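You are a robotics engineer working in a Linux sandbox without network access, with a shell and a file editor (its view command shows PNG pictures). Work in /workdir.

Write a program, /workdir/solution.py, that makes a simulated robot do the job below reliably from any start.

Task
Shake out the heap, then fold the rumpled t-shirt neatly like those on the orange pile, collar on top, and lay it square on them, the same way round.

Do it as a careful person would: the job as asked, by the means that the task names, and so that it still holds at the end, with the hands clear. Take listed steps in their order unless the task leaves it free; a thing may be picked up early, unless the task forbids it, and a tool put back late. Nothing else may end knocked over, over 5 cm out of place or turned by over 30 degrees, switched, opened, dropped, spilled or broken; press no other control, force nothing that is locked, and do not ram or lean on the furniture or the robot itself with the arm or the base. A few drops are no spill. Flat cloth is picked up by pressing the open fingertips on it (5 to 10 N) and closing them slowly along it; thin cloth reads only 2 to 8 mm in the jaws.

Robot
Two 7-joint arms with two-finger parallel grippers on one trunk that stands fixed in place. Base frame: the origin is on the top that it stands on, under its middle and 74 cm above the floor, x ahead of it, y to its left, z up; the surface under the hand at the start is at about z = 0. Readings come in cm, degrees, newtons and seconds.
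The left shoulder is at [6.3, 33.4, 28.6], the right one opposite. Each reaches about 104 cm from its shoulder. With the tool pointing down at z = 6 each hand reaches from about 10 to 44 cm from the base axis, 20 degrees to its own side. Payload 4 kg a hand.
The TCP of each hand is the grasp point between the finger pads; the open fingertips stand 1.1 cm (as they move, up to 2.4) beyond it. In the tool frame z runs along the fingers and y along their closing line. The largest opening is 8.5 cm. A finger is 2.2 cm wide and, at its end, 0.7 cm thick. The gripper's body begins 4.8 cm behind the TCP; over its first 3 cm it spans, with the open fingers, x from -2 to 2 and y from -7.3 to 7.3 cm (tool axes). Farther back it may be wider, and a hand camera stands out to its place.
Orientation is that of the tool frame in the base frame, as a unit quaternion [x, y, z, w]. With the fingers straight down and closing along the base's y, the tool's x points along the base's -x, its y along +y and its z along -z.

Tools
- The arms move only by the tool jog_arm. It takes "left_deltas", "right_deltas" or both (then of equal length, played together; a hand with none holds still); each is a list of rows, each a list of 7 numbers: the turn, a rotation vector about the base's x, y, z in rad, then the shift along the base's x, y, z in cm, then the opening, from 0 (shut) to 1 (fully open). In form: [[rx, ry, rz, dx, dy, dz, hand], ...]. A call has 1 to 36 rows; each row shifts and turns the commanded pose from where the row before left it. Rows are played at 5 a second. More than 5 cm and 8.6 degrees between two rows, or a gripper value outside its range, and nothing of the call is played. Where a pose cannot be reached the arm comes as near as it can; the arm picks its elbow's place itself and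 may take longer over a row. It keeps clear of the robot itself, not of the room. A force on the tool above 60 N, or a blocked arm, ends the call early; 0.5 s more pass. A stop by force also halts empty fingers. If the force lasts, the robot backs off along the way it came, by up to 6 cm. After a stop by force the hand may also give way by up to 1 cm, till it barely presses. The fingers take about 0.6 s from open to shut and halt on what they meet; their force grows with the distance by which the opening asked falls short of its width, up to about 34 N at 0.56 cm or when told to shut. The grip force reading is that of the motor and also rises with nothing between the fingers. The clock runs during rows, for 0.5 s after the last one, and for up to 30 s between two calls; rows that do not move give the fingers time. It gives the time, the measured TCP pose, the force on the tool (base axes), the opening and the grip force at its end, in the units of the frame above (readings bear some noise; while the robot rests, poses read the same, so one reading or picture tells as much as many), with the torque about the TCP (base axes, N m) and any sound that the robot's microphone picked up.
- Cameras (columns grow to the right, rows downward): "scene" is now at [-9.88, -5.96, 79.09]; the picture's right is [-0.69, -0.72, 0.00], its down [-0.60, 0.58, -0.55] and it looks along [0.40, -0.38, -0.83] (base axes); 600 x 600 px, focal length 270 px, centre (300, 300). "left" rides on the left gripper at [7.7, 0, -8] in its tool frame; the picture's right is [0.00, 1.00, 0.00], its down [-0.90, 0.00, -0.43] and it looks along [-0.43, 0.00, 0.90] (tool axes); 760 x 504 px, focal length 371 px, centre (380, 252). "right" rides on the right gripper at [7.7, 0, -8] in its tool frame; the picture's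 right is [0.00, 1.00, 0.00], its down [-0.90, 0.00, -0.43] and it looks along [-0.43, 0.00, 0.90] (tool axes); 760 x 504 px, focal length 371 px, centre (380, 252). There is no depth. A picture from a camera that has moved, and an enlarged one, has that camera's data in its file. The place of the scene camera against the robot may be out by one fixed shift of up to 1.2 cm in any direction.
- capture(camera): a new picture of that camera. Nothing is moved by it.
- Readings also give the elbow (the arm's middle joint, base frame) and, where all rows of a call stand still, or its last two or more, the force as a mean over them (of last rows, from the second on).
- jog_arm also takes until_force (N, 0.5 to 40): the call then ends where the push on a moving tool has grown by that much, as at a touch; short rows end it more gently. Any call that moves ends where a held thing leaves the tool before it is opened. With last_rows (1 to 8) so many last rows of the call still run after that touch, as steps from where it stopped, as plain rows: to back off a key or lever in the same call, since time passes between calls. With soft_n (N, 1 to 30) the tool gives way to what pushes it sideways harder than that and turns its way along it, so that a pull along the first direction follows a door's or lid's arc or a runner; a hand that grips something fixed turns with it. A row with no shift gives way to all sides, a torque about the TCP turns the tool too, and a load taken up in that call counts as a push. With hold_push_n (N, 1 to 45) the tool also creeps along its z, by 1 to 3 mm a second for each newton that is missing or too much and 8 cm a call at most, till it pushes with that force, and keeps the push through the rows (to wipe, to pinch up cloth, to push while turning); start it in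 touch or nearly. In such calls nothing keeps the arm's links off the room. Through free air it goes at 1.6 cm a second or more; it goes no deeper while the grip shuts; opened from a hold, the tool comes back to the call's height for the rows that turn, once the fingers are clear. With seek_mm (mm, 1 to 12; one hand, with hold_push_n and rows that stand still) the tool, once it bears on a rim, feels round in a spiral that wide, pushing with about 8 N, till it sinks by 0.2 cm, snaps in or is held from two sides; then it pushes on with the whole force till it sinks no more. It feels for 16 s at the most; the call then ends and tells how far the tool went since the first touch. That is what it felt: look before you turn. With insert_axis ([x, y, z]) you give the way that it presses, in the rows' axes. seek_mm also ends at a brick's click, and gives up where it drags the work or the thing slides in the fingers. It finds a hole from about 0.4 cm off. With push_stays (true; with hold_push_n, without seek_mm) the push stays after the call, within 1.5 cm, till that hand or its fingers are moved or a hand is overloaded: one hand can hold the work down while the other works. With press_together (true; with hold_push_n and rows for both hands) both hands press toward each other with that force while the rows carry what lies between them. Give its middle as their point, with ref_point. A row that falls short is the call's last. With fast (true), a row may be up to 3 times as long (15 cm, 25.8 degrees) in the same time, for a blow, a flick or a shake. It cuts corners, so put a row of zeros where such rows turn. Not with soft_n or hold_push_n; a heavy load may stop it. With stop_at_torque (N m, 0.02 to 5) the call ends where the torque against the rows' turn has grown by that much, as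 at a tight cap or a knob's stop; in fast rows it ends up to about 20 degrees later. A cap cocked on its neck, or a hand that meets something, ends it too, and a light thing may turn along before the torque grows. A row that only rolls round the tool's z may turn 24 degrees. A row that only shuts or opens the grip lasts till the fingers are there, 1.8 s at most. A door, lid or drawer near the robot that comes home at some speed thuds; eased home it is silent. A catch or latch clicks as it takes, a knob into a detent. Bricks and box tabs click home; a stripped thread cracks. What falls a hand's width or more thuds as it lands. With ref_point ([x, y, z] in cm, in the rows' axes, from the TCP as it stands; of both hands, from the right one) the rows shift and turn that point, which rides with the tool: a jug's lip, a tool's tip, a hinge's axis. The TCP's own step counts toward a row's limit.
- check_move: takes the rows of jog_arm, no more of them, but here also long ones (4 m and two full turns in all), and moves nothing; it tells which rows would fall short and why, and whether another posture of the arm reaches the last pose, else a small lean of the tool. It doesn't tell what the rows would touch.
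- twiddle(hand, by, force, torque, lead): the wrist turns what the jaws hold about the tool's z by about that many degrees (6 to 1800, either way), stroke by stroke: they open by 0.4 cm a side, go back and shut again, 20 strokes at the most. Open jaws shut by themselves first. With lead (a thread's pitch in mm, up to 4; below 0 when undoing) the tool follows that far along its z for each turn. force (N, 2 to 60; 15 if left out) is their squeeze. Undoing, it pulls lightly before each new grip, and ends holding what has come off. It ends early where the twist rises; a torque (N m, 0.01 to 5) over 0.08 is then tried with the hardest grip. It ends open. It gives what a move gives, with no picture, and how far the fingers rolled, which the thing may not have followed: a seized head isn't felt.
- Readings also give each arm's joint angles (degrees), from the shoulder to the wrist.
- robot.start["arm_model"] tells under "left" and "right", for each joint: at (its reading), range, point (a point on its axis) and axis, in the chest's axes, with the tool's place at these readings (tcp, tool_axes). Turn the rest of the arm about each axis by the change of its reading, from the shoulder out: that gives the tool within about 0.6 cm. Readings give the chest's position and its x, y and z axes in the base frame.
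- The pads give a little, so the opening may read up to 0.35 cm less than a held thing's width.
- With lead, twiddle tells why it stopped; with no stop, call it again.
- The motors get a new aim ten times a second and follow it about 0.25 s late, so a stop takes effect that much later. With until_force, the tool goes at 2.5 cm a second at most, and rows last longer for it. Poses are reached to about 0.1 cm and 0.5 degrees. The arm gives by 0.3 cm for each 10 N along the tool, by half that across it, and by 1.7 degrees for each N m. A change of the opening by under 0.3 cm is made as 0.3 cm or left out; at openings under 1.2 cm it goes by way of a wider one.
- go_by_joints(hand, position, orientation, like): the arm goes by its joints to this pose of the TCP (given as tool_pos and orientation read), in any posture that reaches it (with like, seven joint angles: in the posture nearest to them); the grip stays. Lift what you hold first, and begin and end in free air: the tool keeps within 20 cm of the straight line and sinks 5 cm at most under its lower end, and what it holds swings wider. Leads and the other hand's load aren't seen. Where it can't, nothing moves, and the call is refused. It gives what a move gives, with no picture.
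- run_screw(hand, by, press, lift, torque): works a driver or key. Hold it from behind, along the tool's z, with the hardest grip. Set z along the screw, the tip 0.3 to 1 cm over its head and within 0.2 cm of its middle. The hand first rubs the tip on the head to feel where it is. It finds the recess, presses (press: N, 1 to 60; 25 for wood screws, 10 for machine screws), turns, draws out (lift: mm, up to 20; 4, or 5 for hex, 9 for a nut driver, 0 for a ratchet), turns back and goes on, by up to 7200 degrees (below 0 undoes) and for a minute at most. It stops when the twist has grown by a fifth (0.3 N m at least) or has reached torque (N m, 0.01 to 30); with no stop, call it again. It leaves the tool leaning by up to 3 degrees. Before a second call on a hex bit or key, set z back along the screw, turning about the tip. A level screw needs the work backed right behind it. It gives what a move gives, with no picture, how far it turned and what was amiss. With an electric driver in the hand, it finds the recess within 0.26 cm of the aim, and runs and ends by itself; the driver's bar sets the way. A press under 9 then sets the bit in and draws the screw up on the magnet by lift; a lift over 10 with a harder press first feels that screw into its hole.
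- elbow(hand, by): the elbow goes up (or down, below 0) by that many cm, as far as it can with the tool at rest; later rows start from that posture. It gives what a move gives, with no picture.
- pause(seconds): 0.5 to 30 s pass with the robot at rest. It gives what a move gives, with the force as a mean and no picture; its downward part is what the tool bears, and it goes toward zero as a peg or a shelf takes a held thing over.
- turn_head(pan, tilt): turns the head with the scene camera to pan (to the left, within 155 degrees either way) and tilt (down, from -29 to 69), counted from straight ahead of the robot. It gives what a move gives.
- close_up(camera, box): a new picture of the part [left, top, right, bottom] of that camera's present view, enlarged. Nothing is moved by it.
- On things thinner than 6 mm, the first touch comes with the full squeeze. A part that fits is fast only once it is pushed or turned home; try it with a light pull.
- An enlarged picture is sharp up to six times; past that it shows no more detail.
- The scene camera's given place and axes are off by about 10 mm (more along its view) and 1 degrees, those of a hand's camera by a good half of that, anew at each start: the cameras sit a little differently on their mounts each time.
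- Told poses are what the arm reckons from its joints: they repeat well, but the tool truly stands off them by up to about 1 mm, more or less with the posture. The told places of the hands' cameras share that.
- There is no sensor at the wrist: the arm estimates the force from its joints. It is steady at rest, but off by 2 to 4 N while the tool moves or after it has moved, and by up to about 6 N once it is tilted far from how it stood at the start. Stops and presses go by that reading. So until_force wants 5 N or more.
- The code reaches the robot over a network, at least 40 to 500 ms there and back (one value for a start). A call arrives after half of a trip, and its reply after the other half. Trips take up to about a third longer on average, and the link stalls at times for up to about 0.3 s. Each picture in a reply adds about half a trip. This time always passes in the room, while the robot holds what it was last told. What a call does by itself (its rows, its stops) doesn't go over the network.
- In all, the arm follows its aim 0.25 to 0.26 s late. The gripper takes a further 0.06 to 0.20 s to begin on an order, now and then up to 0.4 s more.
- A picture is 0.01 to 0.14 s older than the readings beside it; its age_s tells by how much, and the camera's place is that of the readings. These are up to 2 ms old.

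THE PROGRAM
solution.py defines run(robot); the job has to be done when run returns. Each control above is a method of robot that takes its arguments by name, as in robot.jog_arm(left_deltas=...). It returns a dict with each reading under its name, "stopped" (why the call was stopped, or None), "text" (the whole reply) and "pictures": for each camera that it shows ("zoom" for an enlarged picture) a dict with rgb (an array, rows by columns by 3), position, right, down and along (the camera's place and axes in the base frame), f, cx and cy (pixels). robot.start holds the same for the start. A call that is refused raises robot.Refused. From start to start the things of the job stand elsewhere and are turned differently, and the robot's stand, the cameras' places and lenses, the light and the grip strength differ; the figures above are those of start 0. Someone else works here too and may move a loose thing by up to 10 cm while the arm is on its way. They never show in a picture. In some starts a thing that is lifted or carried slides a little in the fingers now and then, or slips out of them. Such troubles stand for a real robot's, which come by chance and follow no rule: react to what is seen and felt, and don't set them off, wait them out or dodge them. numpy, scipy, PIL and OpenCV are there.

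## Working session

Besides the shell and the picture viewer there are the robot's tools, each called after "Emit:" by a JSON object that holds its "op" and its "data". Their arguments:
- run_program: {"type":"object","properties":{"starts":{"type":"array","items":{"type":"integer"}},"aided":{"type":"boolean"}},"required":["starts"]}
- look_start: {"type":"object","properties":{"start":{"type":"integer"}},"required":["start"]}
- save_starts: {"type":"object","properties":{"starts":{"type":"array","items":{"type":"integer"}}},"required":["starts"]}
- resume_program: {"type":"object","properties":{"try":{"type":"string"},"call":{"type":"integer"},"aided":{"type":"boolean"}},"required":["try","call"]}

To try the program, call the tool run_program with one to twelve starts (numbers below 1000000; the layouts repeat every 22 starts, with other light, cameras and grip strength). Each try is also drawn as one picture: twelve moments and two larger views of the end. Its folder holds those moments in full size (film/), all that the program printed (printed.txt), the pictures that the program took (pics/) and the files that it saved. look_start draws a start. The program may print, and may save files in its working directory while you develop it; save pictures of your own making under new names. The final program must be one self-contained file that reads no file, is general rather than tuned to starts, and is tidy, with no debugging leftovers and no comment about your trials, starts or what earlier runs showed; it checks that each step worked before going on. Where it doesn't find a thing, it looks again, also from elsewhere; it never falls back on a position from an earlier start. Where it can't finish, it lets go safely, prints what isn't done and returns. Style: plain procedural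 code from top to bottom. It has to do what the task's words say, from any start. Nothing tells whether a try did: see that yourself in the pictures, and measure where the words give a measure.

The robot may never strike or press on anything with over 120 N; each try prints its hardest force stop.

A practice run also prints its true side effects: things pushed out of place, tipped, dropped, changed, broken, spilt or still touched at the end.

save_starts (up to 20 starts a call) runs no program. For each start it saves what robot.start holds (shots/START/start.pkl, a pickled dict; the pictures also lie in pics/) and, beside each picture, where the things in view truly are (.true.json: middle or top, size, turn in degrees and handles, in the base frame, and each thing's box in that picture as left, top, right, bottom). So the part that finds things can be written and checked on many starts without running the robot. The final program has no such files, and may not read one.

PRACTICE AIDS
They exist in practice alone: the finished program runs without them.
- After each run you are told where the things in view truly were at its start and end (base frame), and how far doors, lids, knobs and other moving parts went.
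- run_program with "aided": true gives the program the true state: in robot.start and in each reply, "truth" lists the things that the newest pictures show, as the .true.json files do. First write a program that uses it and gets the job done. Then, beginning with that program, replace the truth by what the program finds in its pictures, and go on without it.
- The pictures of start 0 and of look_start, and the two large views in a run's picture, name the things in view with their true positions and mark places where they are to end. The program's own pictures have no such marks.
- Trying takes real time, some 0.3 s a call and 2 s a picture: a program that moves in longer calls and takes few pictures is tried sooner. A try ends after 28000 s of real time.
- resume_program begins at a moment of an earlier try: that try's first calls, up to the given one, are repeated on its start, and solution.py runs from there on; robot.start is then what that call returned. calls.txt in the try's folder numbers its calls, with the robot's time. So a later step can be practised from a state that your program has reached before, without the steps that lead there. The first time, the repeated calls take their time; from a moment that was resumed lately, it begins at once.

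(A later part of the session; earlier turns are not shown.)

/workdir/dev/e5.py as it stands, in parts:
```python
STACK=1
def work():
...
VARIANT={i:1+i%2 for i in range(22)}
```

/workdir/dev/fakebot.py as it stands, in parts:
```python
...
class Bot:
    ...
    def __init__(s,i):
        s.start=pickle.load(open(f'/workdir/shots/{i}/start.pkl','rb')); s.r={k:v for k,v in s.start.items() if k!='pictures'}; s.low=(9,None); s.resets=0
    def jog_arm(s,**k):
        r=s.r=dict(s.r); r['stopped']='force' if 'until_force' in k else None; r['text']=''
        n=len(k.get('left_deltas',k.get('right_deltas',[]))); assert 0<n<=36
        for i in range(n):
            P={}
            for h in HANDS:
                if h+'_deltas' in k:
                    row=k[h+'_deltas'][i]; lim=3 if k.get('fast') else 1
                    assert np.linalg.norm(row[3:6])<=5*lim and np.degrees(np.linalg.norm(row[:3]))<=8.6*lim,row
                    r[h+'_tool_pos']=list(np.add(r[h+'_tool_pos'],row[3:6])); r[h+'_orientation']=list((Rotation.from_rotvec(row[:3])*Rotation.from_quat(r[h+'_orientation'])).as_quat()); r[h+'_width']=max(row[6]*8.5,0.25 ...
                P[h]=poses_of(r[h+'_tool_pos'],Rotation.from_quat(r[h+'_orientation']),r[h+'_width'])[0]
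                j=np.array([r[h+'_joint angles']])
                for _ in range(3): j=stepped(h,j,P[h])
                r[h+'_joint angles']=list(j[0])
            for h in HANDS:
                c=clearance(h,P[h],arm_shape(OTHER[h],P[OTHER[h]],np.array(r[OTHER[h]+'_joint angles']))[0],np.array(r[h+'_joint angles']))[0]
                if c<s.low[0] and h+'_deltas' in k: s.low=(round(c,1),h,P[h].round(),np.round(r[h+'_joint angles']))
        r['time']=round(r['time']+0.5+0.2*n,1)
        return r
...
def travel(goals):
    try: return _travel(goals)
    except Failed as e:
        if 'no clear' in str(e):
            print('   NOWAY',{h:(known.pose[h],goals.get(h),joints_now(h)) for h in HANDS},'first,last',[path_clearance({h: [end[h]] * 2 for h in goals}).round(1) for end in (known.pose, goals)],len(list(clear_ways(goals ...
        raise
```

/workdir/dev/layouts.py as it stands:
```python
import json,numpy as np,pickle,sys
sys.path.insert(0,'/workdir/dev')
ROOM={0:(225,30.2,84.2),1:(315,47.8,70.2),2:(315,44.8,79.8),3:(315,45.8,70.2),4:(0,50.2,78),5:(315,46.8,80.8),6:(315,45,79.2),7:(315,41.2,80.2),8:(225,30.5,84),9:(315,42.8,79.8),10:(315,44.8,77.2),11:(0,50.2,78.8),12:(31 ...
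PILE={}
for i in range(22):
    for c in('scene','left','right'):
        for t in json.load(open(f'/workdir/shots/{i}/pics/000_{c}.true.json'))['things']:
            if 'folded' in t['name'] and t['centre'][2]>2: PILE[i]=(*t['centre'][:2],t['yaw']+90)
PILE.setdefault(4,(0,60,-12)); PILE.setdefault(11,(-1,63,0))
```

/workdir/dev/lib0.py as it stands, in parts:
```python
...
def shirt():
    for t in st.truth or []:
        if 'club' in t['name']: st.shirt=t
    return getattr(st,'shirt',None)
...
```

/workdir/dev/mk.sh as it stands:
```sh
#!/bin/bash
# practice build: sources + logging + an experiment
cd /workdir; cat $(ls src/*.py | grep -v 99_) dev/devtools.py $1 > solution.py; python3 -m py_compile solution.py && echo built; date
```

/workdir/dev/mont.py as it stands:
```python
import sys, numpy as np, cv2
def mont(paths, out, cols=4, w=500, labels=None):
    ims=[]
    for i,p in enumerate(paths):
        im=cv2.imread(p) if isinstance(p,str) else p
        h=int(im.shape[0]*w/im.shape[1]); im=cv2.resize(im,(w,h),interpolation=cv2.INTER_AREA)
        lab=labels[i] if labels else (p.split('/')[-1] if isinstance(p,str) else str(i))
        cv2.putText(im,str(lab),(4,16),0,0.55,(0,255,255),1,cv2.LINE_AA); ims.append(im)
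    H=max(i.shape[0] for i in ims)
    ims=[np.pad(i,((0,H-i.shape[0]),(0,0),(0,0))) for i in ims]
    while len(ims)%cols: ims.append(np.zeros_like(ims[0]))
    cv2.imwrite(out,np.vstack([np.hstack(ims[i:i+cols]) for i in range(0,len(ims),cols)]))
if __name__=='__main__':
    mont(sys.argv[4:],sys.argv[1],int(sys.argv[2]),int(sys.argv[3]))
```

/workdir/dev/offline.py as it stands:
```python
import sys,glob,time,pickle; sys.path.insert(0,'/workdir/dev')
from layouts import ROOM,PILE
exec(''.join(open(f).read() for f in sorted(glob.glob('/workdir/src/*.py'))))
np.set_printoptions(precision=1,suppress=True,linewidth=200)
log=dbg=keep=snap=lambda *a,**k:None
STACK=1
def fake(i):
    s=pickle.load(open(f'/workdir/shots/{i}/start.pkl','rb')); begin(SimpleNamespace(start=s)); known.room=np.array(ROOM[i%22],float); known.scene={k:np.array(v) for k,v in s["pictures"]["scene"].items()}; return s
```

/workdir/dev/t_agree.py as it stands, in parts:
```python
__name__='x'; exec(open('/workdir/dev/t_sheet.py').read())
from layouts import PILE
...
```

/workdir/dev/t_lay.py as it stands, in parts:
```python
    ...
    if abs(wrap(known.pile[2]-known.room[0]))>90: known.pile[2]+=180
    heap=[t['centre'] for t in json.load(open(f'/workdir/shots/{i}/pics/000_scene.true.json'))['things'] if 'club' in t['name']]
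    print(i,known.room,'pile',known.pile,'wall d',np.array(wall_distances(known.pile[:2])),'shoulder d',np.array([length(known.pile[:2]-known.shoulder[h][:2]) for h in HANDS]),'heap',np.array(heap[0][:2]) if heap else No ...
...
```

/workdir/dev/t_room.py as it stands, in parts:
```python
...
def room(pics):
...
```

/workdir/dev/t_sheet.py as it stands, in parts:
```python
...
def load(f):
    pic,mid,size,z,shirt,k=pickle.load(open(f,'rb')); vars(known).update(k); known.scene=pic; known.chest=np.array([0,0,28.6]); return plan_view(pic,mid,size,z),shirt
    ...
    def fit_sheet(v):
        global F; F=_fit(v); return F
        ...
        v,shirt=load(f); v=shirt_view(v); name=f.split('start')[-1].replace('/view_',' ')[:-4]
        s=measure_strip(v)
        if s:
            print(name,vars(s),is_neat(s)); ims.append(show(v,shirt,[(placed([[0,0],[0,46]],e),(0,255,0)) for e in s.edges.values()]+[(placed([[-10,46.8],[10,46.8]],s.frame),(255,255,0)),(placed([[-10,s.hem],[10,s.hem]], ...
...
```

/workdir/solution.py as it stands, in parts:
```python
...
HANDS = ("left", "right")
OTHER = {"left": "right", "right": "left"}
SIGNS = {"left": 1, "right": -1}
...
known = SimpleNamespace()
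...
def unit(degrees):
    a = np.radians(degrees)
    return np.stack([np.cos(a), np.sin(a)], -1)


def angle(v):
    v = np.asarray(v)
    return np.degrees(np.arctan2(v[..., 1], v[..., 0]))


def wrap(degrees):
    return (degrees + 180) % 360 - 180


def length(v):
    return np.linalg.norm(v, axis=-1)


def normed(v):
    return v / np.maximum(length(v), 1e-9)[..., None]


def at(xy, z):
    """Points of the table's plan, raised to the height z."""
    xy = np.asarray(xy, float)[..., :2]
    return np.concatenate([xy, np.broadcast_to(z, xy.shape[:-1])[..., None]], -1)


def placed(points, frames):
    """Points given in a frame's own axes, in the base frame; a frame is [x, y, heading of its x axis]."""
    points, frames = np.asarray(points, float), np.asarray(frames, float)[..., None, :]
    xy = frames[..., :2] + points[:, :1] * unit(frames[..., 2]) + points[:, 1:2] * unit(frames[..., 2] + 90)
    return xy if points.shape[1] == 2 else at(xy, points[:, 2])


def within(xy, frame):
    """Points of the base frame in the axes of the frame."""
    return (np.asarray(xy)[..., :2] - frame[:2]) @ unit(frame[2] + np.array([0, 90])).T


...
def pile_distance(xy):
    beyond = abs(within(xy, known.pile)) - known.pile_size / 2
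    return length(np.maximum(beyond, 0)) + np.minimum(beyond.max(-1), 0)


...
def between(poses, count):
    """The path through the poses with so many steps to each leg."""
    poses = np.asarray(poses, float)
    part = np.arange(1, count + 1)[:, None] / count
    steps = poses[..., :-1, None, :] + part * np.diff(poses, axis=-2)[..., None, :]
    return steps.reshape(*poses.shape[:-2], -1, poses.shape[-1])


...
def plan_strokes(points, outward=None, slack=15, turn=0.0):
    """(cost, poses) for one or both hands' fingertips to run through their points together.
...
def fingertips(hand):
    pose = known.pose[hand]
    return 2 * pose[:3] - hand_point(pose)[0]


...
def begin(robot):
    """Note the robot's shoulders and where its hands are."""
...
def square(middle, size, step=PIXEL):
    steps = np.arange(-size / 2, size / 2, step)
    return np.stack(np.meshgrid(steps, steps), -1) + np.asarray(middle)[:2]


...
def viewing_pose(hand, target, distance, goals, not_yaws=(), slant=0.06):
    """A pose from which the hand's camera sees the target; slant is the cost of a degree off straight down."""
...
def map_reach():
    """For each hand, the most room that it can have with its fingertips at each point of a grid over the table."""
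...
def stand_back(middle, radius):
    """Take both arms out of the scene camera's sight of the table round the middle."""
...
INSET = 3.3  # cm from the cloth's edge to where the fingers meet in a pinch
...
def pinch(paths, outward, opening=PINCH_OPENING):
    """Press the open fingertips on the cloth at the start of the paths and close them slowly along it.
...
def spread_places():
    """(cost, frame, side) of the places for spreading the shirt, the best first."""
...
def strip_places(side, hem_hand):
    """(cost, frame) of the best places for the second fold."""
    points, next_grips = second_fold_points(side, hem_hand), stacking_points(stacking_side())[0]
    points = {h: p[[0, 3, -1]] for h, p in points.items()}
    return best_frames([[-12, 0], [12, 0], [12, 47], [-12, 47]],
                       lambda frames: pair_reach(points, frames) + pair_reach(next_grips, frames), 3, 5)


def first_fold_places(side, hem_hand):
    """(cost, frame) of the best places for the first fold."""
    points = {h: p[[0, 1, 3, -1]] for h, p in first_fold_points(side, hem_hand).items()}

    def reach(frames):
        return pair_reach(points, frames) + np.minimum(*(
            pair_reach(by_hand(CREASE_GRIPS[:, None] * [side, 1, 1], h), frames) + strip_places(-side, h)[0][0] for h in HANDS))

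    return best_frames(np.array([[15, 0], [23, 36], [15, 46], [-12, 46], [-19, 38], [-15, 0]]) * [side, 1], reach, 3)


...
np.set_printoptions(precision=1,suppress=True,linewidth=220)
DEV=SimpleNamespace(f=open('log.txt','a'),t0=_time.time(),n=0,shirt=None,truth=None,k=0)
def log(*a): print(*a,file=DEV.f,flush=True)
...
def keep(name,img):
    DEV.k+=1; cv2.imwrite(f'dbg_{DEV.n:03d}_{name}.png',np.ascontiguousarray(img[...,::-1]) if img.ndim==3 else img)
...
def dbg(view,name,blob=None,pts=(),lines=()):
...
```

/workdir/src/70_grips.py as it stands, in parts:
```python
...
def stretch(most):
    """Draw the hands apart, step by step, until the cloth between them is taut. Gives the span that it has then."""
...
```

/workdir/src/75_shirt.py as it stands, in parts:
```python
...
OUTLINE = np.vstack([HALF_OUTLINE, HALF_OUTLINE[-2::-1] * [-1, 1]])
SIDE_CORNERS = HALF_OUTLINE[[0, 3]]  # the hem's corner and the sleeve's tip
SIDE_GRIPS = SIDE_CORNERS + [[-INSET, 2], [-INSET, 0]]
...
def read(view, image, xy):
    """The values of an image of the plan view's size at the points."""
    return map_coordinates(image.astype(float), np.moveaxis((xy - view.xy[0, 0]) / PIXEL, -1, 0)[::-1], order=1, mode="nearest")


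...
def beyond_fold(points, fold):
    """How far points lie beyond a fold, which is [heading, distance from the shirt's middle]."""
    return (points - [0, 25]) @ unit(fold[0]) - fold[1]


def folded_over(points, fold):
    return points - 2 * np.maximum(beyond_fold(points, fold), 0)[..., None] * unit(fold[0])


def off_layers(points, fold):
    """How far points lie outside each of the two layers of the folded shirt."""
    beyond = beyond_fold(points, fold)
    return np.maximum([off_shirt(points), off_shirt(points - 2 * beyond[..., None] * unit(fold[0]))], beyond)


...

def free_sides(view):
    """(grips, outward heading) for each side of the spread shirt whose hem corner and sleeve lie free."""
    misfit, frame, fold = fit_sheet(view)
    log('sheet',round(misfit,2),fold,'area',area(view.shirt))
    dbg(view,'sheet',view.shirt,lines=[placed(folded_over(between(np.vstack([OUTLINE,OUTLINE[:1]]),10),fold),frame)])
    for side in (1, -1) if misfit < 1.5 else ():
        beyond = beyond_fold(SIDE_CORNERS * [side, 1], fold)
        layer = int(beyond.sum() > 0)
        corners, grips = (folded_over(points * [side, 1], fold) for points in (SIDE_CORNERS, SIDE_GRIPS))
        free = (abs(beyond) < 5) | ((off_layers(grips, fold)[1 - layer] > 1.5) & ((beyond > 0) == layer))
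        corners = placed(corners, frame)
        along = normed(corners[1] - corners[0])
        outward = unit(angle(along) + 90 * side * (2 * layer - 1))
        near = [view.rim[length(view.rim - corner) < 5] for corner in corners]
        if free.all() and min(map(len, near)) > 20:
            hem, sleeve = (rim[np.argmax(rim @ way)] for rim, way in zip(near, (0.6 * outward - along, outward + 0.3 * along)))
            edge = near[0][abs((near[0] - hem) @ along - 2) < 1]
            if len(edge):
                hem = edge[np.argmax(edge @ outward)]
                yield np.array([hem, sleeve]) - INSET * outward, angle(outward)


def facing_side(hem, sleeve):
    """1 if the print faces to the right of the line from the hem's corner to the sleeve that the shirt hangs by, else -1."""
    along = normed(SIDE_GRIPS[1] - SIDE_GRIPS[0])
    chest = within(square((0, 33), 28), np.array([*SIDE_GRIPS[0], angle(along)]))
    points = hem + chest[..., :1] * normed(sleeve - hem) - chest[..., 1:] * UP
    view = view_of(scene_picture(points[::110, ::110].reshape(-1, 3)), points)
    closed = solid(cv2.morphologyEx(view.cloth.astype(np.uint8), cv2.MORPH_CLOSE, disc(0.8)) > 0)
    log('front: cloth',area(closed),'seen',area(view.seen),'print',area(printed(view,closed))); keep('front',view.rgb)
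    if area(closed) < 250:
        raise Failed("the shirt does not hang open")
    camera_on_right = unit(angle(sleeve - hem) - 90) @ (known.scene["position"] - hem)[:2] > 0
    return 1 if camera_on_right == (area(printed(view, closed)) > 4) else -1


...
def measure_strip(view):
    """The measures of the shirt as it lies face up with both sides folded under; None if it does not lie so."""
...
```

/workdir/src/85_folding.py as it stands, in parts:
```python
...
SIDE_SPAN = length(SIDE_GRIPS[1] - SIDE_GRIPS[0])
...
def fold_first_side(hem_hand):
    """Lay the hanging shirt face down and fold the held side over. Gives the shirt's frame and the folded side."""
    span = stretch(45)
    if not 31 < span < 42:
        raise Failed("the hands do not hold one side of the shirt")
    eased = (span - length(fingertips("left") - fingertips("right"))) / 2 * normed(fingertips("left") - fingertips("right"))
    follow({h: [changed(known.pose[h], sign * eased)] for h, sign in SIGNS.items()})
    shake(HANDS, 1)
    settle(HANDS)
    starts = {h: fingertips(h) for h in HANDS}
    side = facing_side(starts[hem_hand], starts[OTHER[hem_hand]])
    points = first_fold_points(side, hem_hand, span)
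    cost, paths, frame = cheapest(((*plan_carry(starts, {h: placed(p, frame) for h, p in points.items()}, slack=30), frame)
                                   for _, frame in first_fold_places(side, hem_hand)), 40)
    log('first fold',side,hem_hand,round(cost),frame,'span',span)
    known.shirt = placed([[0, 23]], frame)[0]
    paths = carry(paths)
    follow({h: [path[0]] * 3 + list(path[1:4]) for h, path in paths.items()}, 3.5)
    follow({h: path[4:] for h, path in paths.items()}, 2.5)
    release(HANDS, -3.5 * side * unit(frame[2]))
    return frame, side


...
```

View /workdir/view/m.png

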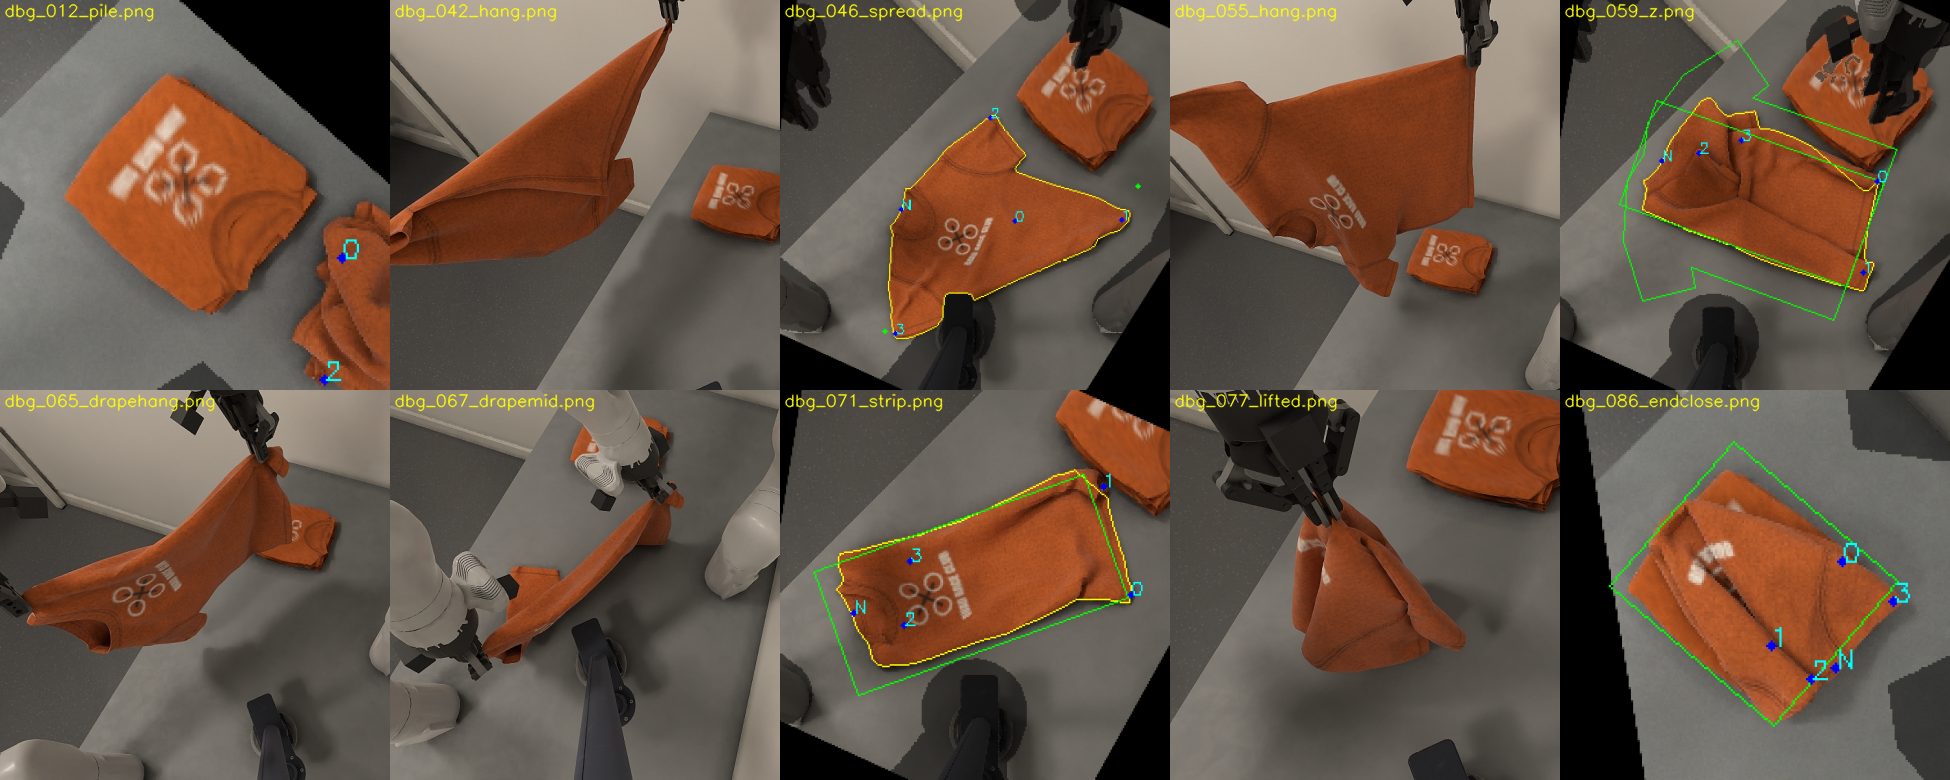

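```bash
cd /workdir; python3 - <<'EOF'
def sub(f,a,b):
    s=open(f).read(); assert a in s,(f,a); open(f,'w').write(s.replace(a,b))
sub('/workdir/src/85_folding.py','''    span = stretch(45)
    if not 31 < span < 42:
''','''    span = min(stretch(42) - 1, SIDE_SPAN + 1.5)
    if span < 31:
''')
sub('/workdir/dev/t_sheet.py',"        s=measure_strip(v)\n","        if not v.shirt.any(): continue\n        s=measure_strip(v)\n")
EOF
python3 dev/t_sheet.py view/m.png runs/011_start*/view_*_spread.pkl runs/011_start0/view_071_strip.pkl
```

```text
0 071_strip {'frame': array([ 34.7, -22.6,  21.5]), 'edges': {1: array([ 46.3, -23. ,  23.1]), -1: array([ 25.7, -29.1,  20. ])}, 'widths': array([21.2, 19.3]), 'hem': np.float64(1.671971772762276), 'halves': {1: np.float64(9.685194837193539), -1: np.float64(9.73891287269832)}, 'stray': {1: np.float64(2.519423629609477), -1: np.float64(2.5417140317073614)}} False
```

View /workdir/view/m.png

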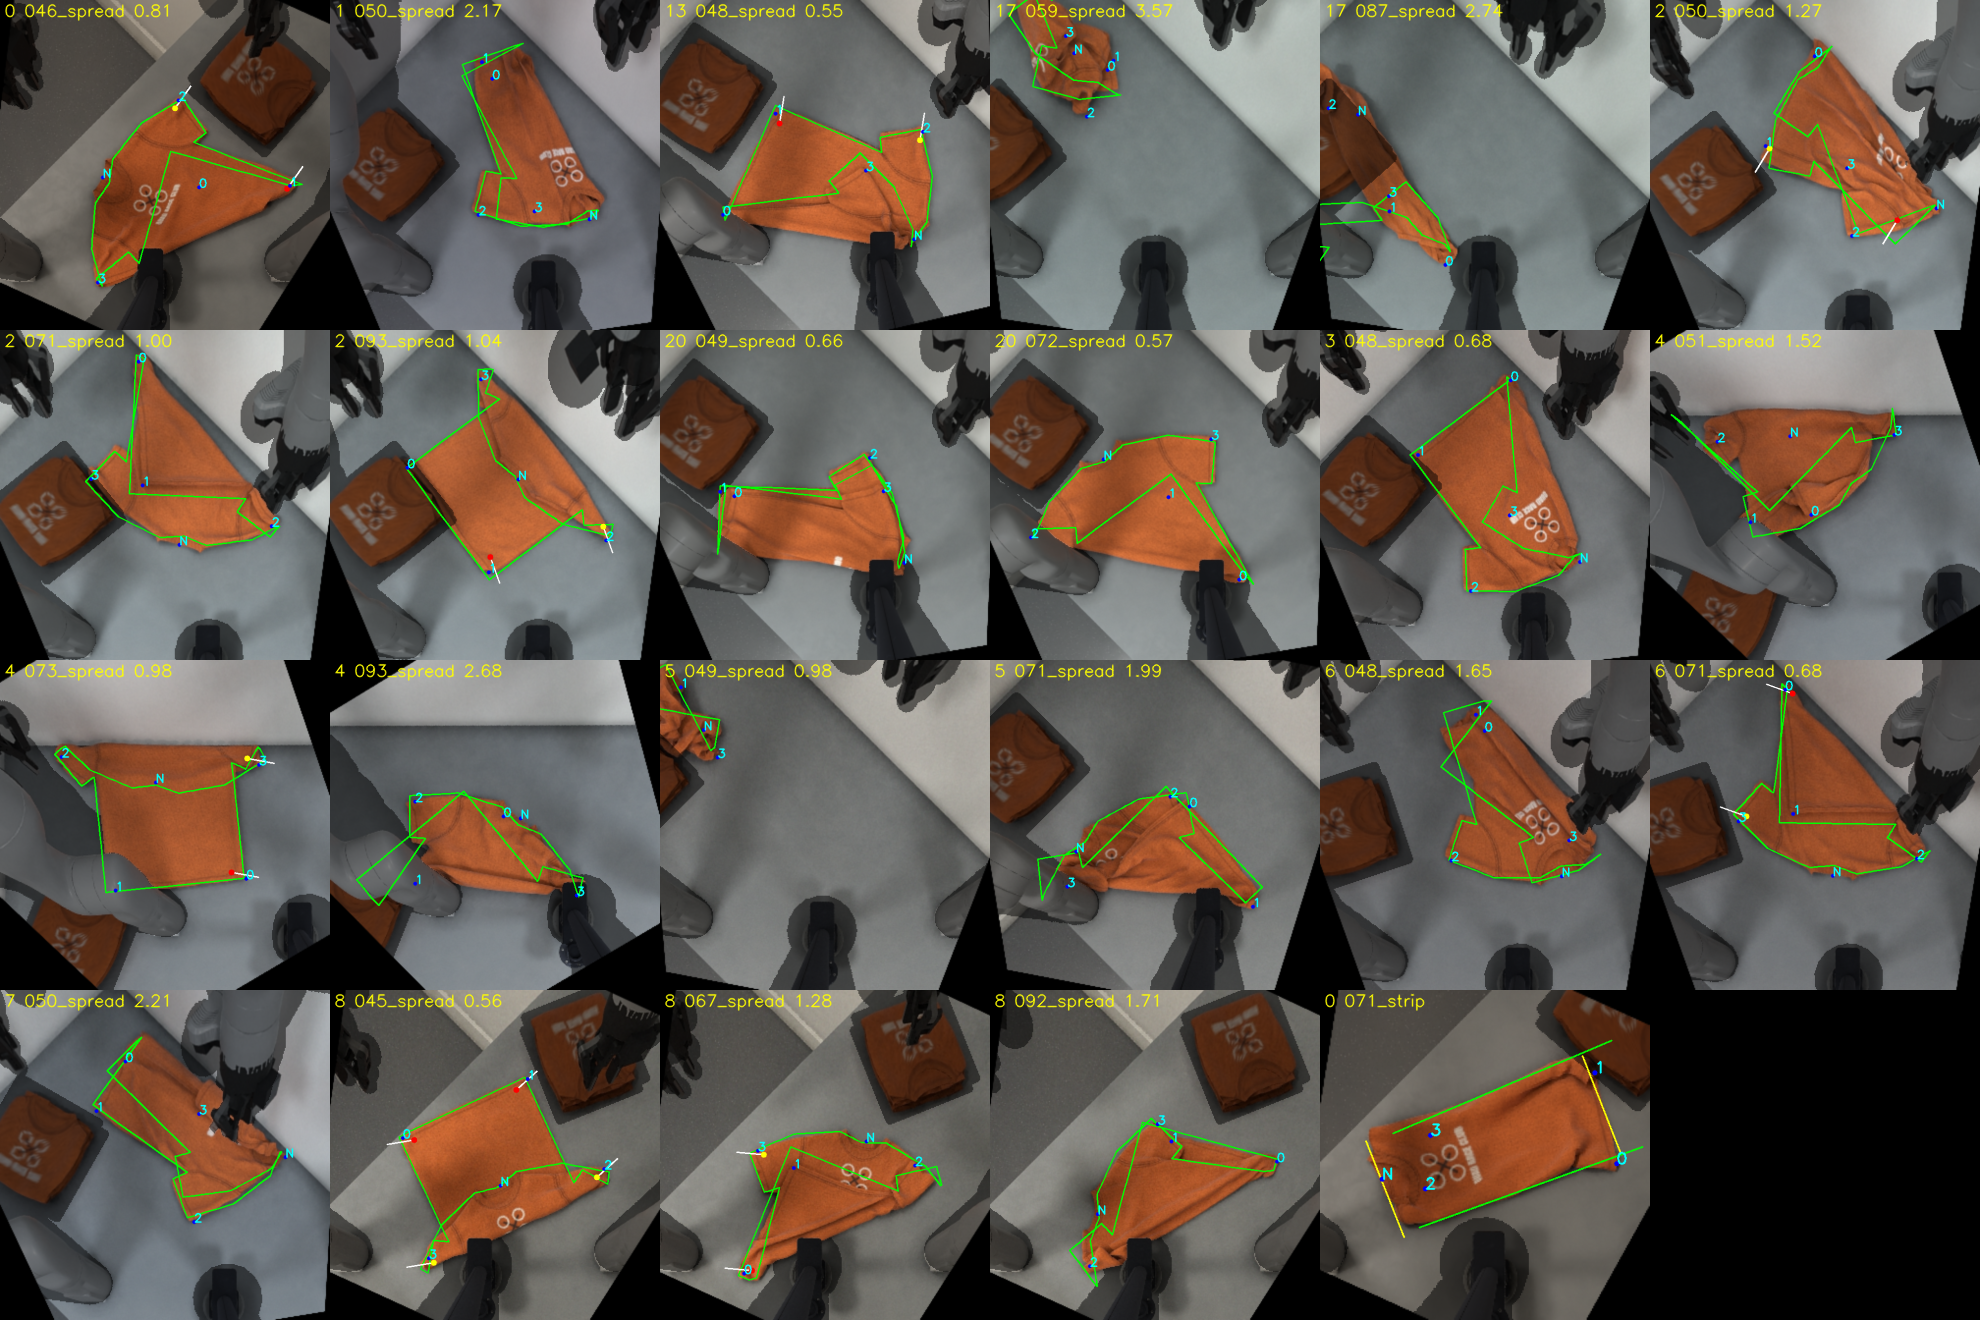

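```bash
cd /workdir; python3 - <<'EOF'
def sub(f,a,b):
    s=open(f).read(); assert a in s,(f,a); open(f,'w').write(s.replace(a,b))
f='/workdir/src/75_shirt.py'
s=open(f).read(); i=s.index('def free_sides'); j=s.index('def facing_side')
s=s[:i]+'''def outermost(view, guess, way, radius):
    """The point of the shirt's rim near the guess that lies farthest that way; the guess itself where the rim is hidden."""
    near = view.rim[length(view.rim - guess) < radius]
    return near[np.argmax(near @ way)] if view.seen[length(view.xy - guess) < 2.5].all() and len(near) else guess


def free_sides(view):
    """(grips, outward heading) for each side of the spread shirt whose hem corner and sleeve lie free."""
    misfit, frame, fold = fit_sheet(view)
    log('sheet',round(misfit,2),fold,'area',area(view.shirt))
    dbg(view,'sheet',view.shirt,lines=[placed(folded_over(between(np.vstack([OUTLINE,OUTLINE[:1]]),10),fold),frame)])
    for side in (1, -1) if misfit < 1.4 else ():
        beyond = beyond_fold(SIDE_CORNERS * [side, 1], fold)
        layer = int(beyond.sum() > 0)
        corners, grips = (folded_over(points * [side, 1], fold) for points in (SIDE_CORNERS, SIDE_GRIPS))
        free = (abs(beyond) < 5) | ((off_layers(grips, fold)[1 - layer] > 1.5) & ((beyond > 0) == layer))
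        hem, sleeve = placed(corners, frame)
        along = normed(sleeve - hem)
        outward = unit(angle(along) + 90 * side * (2 * layer - 1))
        hem = outermost(view, outermost(view, hem, 0.6 * outward - along, 5) + 2 * along, outward, 1.2)
        edges = np.array([hem, outermost(view, sleeve, outward + 0.3 * along, 5)])
        if free.all() and pile_distance(edges).min() > 1.5 and view.shirt[length(view.xy - edges[1] + outward) < 2].any():
            yield edges - INSET * outward, angle(outward)


'''+s[j:]
s=s.replace("keep('front',view.rgb)","keep('front',view.rgb); _pickle.dump((view,hem,sleeve,DEV.shirt),open(f'front_{DEV.n:03d}.pkl','wb'))")
open(f,'w').write(s)
EOF
python3 dev/t_sheet.py view/m.png runs/011_start{0,13,2,20,3,4,6,8}/view_*_spread.pkl
cat > dev/t_dry.py <<'EOF'
import os,sys; sys.path.insert(0,'/workdir/dev')
exec(open('/workdir/solution.py').read().replace("open('log.txt','a')","open('/dev/null','a')")); exec(open('/workdir/dev/fakebot.py').read())
from layouts import *
import json,time
def log(*a):
    if not str(a[0]).startswith(('[','  ','stretch','trail','!')): print('   ',*a,'| cpu',round(time.time()-t))
def low():
    if b.low[0]<0.3: print('      low',*b.low)
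    b.low=(9,None)
snap=dbg=save_state=lambda *a,**k:None
def start_no(): return i
def take_tip(hand,expected):
    travel({hand:viewing_pose(hand,at(expected,0),38,{})}); way=angle(expected-fingertips(OTHER[hand])[:2])
    pinch(plan_strokes({hand: at([expected] * 3, [0, 15, 30])}, way, 30)[1],way)
def watch(middle,size,z): stand_back(at(middle,z),0.4*size)
_ld=look_down
plan_view=take_picture=measure_pile=lambda *a:None
shirt_view=lambda v:SimpleNamespace(shirt=None)
W=SimpleNamespace()
_pc=plan_carry
def find_shirt():
    watch(known.shirt,84,0.5); low(); W.n+=1
    if W.n>5: raise SystemError('loop')
    xy=placed(square((0,23.5),47).reshape(-1,2),W.frame); return SimpleNamespace(xy=xy,shirt=abs(within(xy,W.frame)[:,0])<10.5)
area=lambda m:1000
_log=log
def log(*a):
    if a[0]=='spread': W.frame,W.side,W.state=a[2],a[3],'sheet'
    if a[0]=='first fold': W.frame,W.state=a[4],'z'
    if a[0]=='second fold': W.frame,W.state=a[4],'strip'
    _log(*a)
def free_sides(view):
    for s in ((1,-1) if MODE<2 else (1,)):
        g=placed(np.array([[14.4*s,33*W.side],[23*s,0]]),W.frame); yield g,W.frame[2]+(90-90*s)+15*s*W.side
def facing_side(h,s): return 1 if MODE%2 else -1
def side_frame(view,frame,side): return np.r_[placed([[side*10.5,0]],frame)[0],frame[2]]
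def measure_strip(view):
    if W.state=='strip': return SimpleNamespace(frame=W.frame,edges={s:side_frame(0,W.frame,s) for s in(1,-1)},widths=np.array([21,21.]),hem=0,halves={1:10.5,-1:10.5},stray={1:0,-1:0})
for a in sys.argv[1:]:
    i,MODE=map(int,a.split('.')); W.n=0; W.frame=np.zeros(3); W.state='heap'; spread_places.cache_clear(); strip_places.cache_clear()
    b=Bot(i); begin(b); known.room=np.array(ROOM[i%22],float); known.pile=np.array(PILE[i],float); known.pile_size=np.array([23,21.]); known.pile_top=4.1; known.scene=b.start['pictures']['scene']
    known.scene={k:np.array(v) for k,v in known.scene.items()}
    if i==4: known.pile=np.array([0.1,54.8,-22])
    if abs(wrap(known.pile[2]-known.room[0]))>90: known.pile[2]+=180
    t=time.time(); map_reach(); STACK=VARIANT[i]
    known.shirt=[np.array(t['centre'][:2]) for t in json.load(open(f'/workdir/shots/{i}/pics/000_scene.true.json'))['things'] if 'club' in t['name']][0]
    print(a,'variant',STACK,'pile',known.pile)
    try:
        travel({h:viewing_pose(h,at([35,15*SIGNS[h]],0),42,{}) for h in HANDS[:1]}); work(); low()
    except Exception: print('    EXC',_tb.format_exc().strip().split('\n')[-1],[f.name for f in _tb.extract_tb(sys.exc_info()[2])])
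    print('    cpu',round(time.time()-t,1),'sim',b.r['time'],'resets',b.resets,flush=True)
EOF
sed -i "s/r\['stopped'\]='force' if 'until_force' in k else None/r['stopped']=None/" dev/fakebot.py; bash dev/mk.sh dev/e5.py; export OMP_NUM_THREADS=1; python3 dev/t_dry.py 0.0 1.1 > /tmp/a.txt 2>&1 & python3 dev/t_dry.py 2.0 3.1 > /tmp/b.txt 2>&1; wait; cat /tmp/a.txt /tmp/b.txt | cut -c1-250
```

```text
built
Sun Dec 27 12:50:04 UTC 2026
0.0 variant 1 pile [ 49.7 -25.7 232. ]
    PINCH [0.25] | cpu 6
    PINCH [0.25] | cpu 7
    spread 67.11172759284605 [ 19.3 -14.5 120. ] -1 29.640485374541612 | cpu 8
    take side [21, 11, 0, 32] 25.863394993460616 | cpu 10
    PINCH [0.25, 0.25] | cpu 11
    first fold -1 left 78 [ 51.  -0. 100.] span 37.03842990341582 | cpu 13
    second fold 1 [58, 67, 68, 24, 25, 30] 32 [ 28.1 -23.1  10. ] span 40.45000000000001 wider 0.0 | cpu 14
    PINCH [0.25, 0.25] | cpu 15
    stack 1 438 | cpu 17
    PINCH [0.25, 0.25] | cpu 18
      low -4.5 right [15. -1.  3. 10. 10.  2.  0.] [  88.   33.    5.  131.   27.   15. -100.]
    cpu 19.5 sim 154.2 resets 2
1.1 variant 2 pile [ 32.7  38.8 -41. ]
    PINCH [0.25] | cpu 5
    PINCH [0.25] | cpu 6
    spread 24.979863797397073 [52.9 -5.  40. ] 1 26.28536371066657 | cpu 7
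    take side [8, 33, 0, 47] 11.523369462464752 | cpu 9
    PINCH [0.25, 0.25] | cpu 10
    first fold 1 left 22 [ 55.9  16.9 130. ] span 37.03842990341582 | cpu 11
    second fold -1 [8, 12, 12, 28, 28, 28] 12 [ 26.   21.5 180. ] span 40.45 wider 0.0 | cpu 12
    PINCH [0.25, 0.25] | cpu 13
    stack 2 925 | cpu 15
   NOWAY {'left': (array([  38.1,   38.2,   36.8, -117.7,  -10. ,    0. ,    8.5]), array([ 32.7, -19.5,  10.5,  -0. ,  30. ,  -0. ,   3.5]), array([  1.8,   8.8,  11.9,  86.6,  -0. ,  94.7, 127.8])), 'right': (array([ 29.7,  -5. ,  33.6, 127.6,  -7.
    FAILED no clear way for the hands ['stack', 'pinch', 'approach', 'travel', 'travel'] | cpu 15
    stack 2 925 | cpu 16
   NOWAY {'left': (array([  38.1,   38.2,   36.8, -117.7,  -10. ,   -0. ,    8.5]), array([ 32.7, -19.5,  10.5,  -0. ,  30. ,  -0. ,   3.5]), array([  2.1,   8.8,  12.2,  86.6,  -0.1,  94.7, 127.9])), 'right': (array([ 29.7,  -5. ,  33.6, 127.6,  -7.
    FAILED no clear way for the hands ['stack', 'pinch', 'approach', 'travel', 'travel'] | cpu 16
    EXC SystemError: loop ['<module>', 'work', 'find_shirt']
    cpu 16.6 sim 120.4 resets 2
2.0 variant 1 pile [ 37.1  38.1 -50. ]
    PINCH [0.25] | cpu 4
    PINCH [0.25] | cpu 6
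    spread 60.51108000353056 [52.9 -1.  40. ] 1 20.83371121215766 | cpu 6
    take side [78, 107, 0, 38] 10.980381976030912 | cpu 8
    PINCH [0.25, 0.25] | cpu 8
    first fold -1 left 33 [ 53.4  14.8 120. ] span 37.03842990341582 | cpu 9
   NOWAY {'left': (array([  48.2,   13.2,    9.6, -150.4,   38.8,  -16.1,    3.5]), array([  38. ,   21.4,   36. , -100. ,    0. ,   -0. ,    3.5]), array([ 26.9,  33. ,  -0. , 141.5,  -5. , -36.5, 128.6])), 'right': (array([ 32.1, -11.1,  36. ,  40.
   NOWAY {'left': (array([  48.2,   13.2,    9.6, -150.4,   38.8,  -16.1,    3.5]), array([  38. ,   21.4,   36. , -100. ,    0. ,   -0. ,    3.5]), array([ 26.9,  33. ,  -0. , 141.5,  -5. , -36.5, 128.6])), 'right': (array([ 32.1, -11.1,  36. ,  40.
    FAILED no clear way for the hands ['find_shirt', 'watch', 'stand_back', 'travel', 'travel', 'travel', 'travel'] | cpu 11
   NOWAY {'left': (array([  48.2,   13.2,    9.6, -150.4,   38.8,  -16.1,    3.5]), array([  38. ,   21.4,   36. , -100. ,    0. ,   -0. ,    3.5]), array([ 26.9,  33. ,  -0. , 141.5,  -5. , -36.5, 128.6])), 'right': (array([ 32.1, -11.1,  36. ,  40.
   NOWAY {'left': (array([  48.2,   13.2,    9.6, -150.4,   38.8,  -16.1,    3.5]), array([  38. ,   21.4,   36. , -100. ,    0. ,   -0. ,    3.5]), array([ 26.9,  33. ,  -0. , 141.5,  -5. , -36.5, 128.6])), 'right': (array([ 32.1, -11.1,  36. ,  40.
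    FAILED no clear way for the hands ['find_shirt', 'watch', 'stand_back', 'travel', 'travel', 'travel', 'travel'] | cpu 13
   NOWAY {'left': (array([  48.2,   13.2,    9.6, -150.4,   38.8,  -16.1,    3.5]), array([  38. ,   21.4,   36. , -100. ,    0. ,   -0. ,    3.5]), array([ 26.9,  33. ,  -0. , 141.5,  -5. , -36.5, 128.6])), 'right': (array([ 32.1, -11.1,  36. ,  40.
   NOWAY {'left': (array([  48.2,   13.2,    9.6, -150.4,   38.8,  -16.1,    3.5]), array([  38. ,   21.4,   36. , -100. ,    0. ,   -0. ,    3.5]), array([ 26.9,  33. ,  -0. , 141.5,  -5. , -36.5, 128.6])), 'right': (array([ 32.1, -11.1,  36. ,  40.
    FAILED no clear way for the hands ['find_shirt', 'watch', 'stand_back', 'travel', 'travel', 'travel', 'travel'] | cpu 14
   NOWAY {'left': (array([  48.2,   13.2,    9.6, -150.4,   38.8,  -16.1,    3.5]), array([  38. ,   21.4,   36. , -100. ,    0. ,   -0. ,    3.5]), array([ 26.9,  33. ,  -0. , 141.5,  -5. , -36.5, 128.6])), 'right': (array([ 32.1, -11.1,  36. ,  40.
   NOWAY {'left': (array([  48.2,   13.2,    9.6, -150.4,   38.8,  -16.1,    3.5]), array([  38. ,   21.4,   36. , -100. ,    0. ,   -0. ,    3.5]), array([ 26.9,  33. ,  -0. , 141.5,  -5. , -36.5, 128.6])), 'right': (array([ 32.1, -11.1,  36. ,  40.
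    FAILED no clear way for the hands ['find_shirt', 'watch', 'stand_back', 'travel', 'travel', 'travel', 'travel'] | cpu 15
   NOWAY {'left': (array([  48.2,   13.2,    9.6, -150.4,   38.8,  -16.1,    3.5]), array([  38. ,   21.4,   36. , -100. ,    0. ,   -0. ,    3.5]), array([ 26.9,  33. ,  -0. , 141.5,  -5. , -36.5, 128.6])), 'right': (array([ 32.1, -11.1,  36. ,  40.
   NOWAY {'left': (array([  48.2,   13.2,    9.6, -150.4,   38.8,  -16.1,    3.5]), array([  38. ,   21.4,   36. , -100. ,    0. ,   -0. ,    3.5]), array([ 26.9,  33. ,  -0. , 141.5,  -5. , -36.5, 128.6])), 'right': (array([ 32.1, -11.1,  36. ,  40.
    FAILED no clear way for the hands ['find_shirt', 'watch', 'stand_back', 'travel', 'travel', 'travel', 'travel'] | cpu 16
   NOWAY {'left': (array([  48.2,   13.2,    9.6, -150.4,   38.8,  -16.1,    3.5]), array([  38. ,   21.4,   36. , -100. ,    0. ,   -0. ,    3.5]), array([ 26.9,  33. ,  -0. , 141.5,  -5. , -36.5, 128.6])), 'right': (array([ 32.1, -11.1,  36. ,  40.
   NOWAY {'left': (array([  48.2,   13.2,    9.6, -150.4,   38.8,  -16.1,    3.5]), array([  38. ,   21.4,   36. , -100. ,    0. ,   -0. ,    3.5]), array([ 26.9,  33. ,  -0. , 141.5,  -5. , -36.5, 128.6])), 'right': (array([ 32.1, -11.1,  36. ,  40.
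    FAILED no clear way for the hands ['find_shirt', 'watch', 'stand_back', 'travel', 'travel', 'travel', 'travel'] | cpu 17
   NOWAY {'left': (array([  48.2,   13.2,    9.6, -150.4,   38.8,  -16.1,    3.5]), array([  38. ,   21.4,   36. , -100. ,    0. ,   -0. ,    3.5]), array([ 26.9,  33. ,  -0. , 141.5,  -5. , -36.5, 128.6])), 'right': (array([ 32.1, -11.1,  36. ,  40.
   NOWAY {'left': (array([  48.2,   13.2,    9.6, -150.4,   38.8,  -16.1,    3.5]), array([  38. ,   21.4,   36. , -100. ,    0. ,   -0. ,    3.5]), array([ 26.9,  33. ,  -0. , 141.5,  -5. , -36.5, 128.6])), 'right': (array([ 32.1, -11.1,  36. ,  40.
    FAILED no clear way for the hands ['find_shirt', 'watch', 'stand_back', 'travel', 'travel', 'travel', 'travel'] | cpu 19
   NOWAY {'left': (array([  48.2,   13.2,    9.6, -150.4,   38.8,  -16.1,    3.5]), array([  38. ,   21.4,   36. , -100. ,    0. ,   -0. ,    3.5]), array([ 26.9,  33. ,  -0. , 141.5,  -5. , -36.5, 128.6])), 'right': (array([ 32.1, -11.1,  36. ,  40.
   NOWAY {'left': (array([  48.2,   13.2,    9.6, -150.4,   38.8,  -16.1,    3.5]), array([  38. ,   21.4,   36. , -100. ,    0. ,   -0. ,    3.5]), array([ 26.9,  33. ,  -0. , 141.5,  -5. , -36.5, 128.6])), 'right': (array([ 32.1, -11.1,  36. ,  40.
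    FAILED no clear way for the hands ['find_shirt', 'watch', 'stand_back', 'travel', 'travel', 'travel', 'travel'] | cpu 20
   NOWAY {'left': (array([  48.2,   13.2,    9.6, -150.4,   38.8,  -16.1,    3.5]), array([  38. ,   21.4,   36. , -100. ,    0. ,   -0. ,    3.5]), array([ 26.9,  33. ,  -0. , 141.5,  -5. , -36.5, 128.6])), 'right': (array([ 32.1, -11.1,  36. ,  40.
   NOWAY {'left': (array([  48.2,   13.2,    9.6, -150.4,   38.8,  -16.1,    3.5]), array([  38. ,   21.4,   36. , -100. ,    0. ,   -0. ,    3.5]), array([ 26.9,  33. ,  -0. , 141.5,  -5. , -36.5, 128.6])), 'right': (array([ 32.1, -11.1,  36. ,  40.
    FAILED no clear way for the hands ['find_shirt', 'watch', 'stand_back', 'travel', 'travel', 'travel', 'travel'] | cpu 22
   NOWAY {'left': (array([  48.2,   13.2,    9.6, -150.4,   38.8,  -16.1,    3.5]), array([  38. ,   21.4,   36. , -100. ,    0. ,   -0. ,    3.5]), array([ 26.9,  33. ,  -0. , 141.5,  -5. , -36.5, 128.6])), 'right': (array([ 32.1, -11.1,  36. ,  40.
   NOWAY {'left': (array([  48.2,   13.2,    9.6, -150.4,   38.8,  -16.1,    3.5]), array([  38. ,   21.4,   36. , -100. ,    0. ,   -0. ,    3.5]), array([ 26.9,  33. ,  -0. , 141.5,  -5. , -36.5, 128.6])), 'right': (array([ 32.1, -11.1,  36. ,  40.
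    FAILED no clear way for the hands ['find_shirt', 'watch', 'stand_back', 'travel', 'travel', 'travel', 'travel'] | cpu 23
   NOWAY {'left': (array([  48.2,   13.2,    9.6, -150.4,   38.8,  -16.1,    3.5]), array([  38. ,   21.4,   36. , -100. ,    0. ,   -0. ,    3.5]), array([ 26.9,  33. ,  -0. , 141.5,  -5. , -36.5, 128.6])), 'right': (array([ 32.1, -11.1,  36. ,  40.
   NOWAY {'left': (array([  48.2,   13.2,    9.6, -150.4,   38.8,  -16.1,    3.5]), array([  38. ,   21.4,   36. , -100. ,    0. ,   -0. ,    3.5]), array([ 26.9,  33. ,  -0. , 141.5,  -5. , -36.5, 128.6])), 'right': (array([ 32.1, -11.1,  36. ,  40.
    FAILED no clear way for the hands ['find_shirt', 'watch', 'stand_back', 'travel', 'travel', 'travel', 'travel'] | cpu 25
   NOWAY {'left': (array([  48.2,   13.2,    9.6, -150.4,   38.8,  -16.1,    3.5]), array([  38. ,   21.4,   36. , -100. ,    0. ,   -0. ,    3.5]), array([ 26.9,  33. ,  -0. , 141.5,  -5. , -36.5, 128.6])), 'right': (array([ 32.1, -11.1,  36. ,  40.
   NOWAY {'left': (array([  48.2,   13.2,    9.6, -150.4,   38.8,  -16.1,    3.5]), array([  38. ,   21.4,   36. , -100. ,    0. ,   -0. ,    3.5]), array([ 26.9,  33. ,  -0. , 141.5,  -5. , -36.5, 128.6])), 'right': (array([ 32.1, -11.1,  36. ,  40.
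    FAILED no clear way for the hands ['find_shirt', 'watch', 'stand_back', 'travel', 'travel', 'travel', 'travel'] | cpu 27
   NOWAY {'left': (array([  48.2,   13.2,    9.6, -150.4,   38.8,  -16.1,    3.5]), array([  38. ,   21.4,   36. , -100. ,    0. ,   -0. ,    3.5]), array([ 26.9,  33. ,  -0. , 141.5,  -5. , -36.5, 128.6])), 'right': (array([ 32.1, -11.1,  36. ,  40.
   NOWAY {'left': (array([  48.2,   13.2,    9.6, -150.4,   38.8,  -16.1,    3.5]), array([  38. ,   21.4,   36. , -100. ,    0. ,   -0. ,    3.5]), array([ 26.9,  33. ,  -0. , 141.5,  -5. , -36.5, 128.6])), 'right': (array([ 32.1, -11.1,  36. ,  40.
    FAILED no clear way for the hands ['find_shirt', 'watch', 'stand_back', 'travel', 'travel', 'travel', 'travel'] | cpu 28
    cpu 28.3 sim 199.2 resets 54
3.1 variant 2 pile [ 34.2  40.8 -40. ]
    PINCH [0.25] | cpu 6
    PINCH [0.25] | cpu 7
    spread 36.16651181599452 [44.5 -4.7 30. ] 1 29.70836272380545 | cpu 8
      low -1.6 right [  8.   3.  27.  80. -28.  11.   0.] [ 50.  10. -12. 111. -31.  65.  33.]
    take side [26, 73, 0, 46] 21.17008202636466 | cpu 10
    PINCH [0.25, 0.25] | cpu 10
    first fold 1 left 20 [ 57.9  20.9 130. ] span 37.03842990341582 | cpu 11
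    second fold -1 [10, 13, 15, 30, 30, 31] 11 [ 26.   23.5 180. ] span 40.45 wider 0.0 | cpu 12
    PINCH [0.25, 0.25] | cpu 13
    stack 2 993 | cpu 14
   NOWAY {'left': (array([ 38.1,  37.4,  36.9, 105.5,  -7.1,   7.1,   8.5]), array([ 32.7, -17.5,  10.5,  -0. ,  30. ,  -0. ,   3.5]), array([   1.9,    6.2,    3.5,   89.4,    6.9,   91.3, -104.2])), 'right': (array([ 29.6,  -3. ,  33.6, 129.2,  -7.
    FAILED no clear way for the hands ['stack', 'pinch', 'approach', 'travel', 'travel'] | cpu 15
    stack 2 993 | cpu 15
   NOWAY {'left': (array([ 37.9,  37.3,  36.9, 125.5,  -7.1,   7.1,   8.5]), array([ 32.7, -17.5,  10.5,  -0. ,  30. ,  -0. ,   3.5]), array([   2.4,    5.9,    3.9,   89.7,    6.8,   91.3, -124.3])), 'right': (array([ 29.6,  -3. ,  33.6, 129.2,  -7.
    FAILED no clear way for the hands ['stack', 'pinch', 'approach', 'travel', 'travel'] | cpu 16
    EXC SystemError: loop ['<module>', 'work', 'find_shirt']
    cpu 16.1 sim 120.4 resets 1
```

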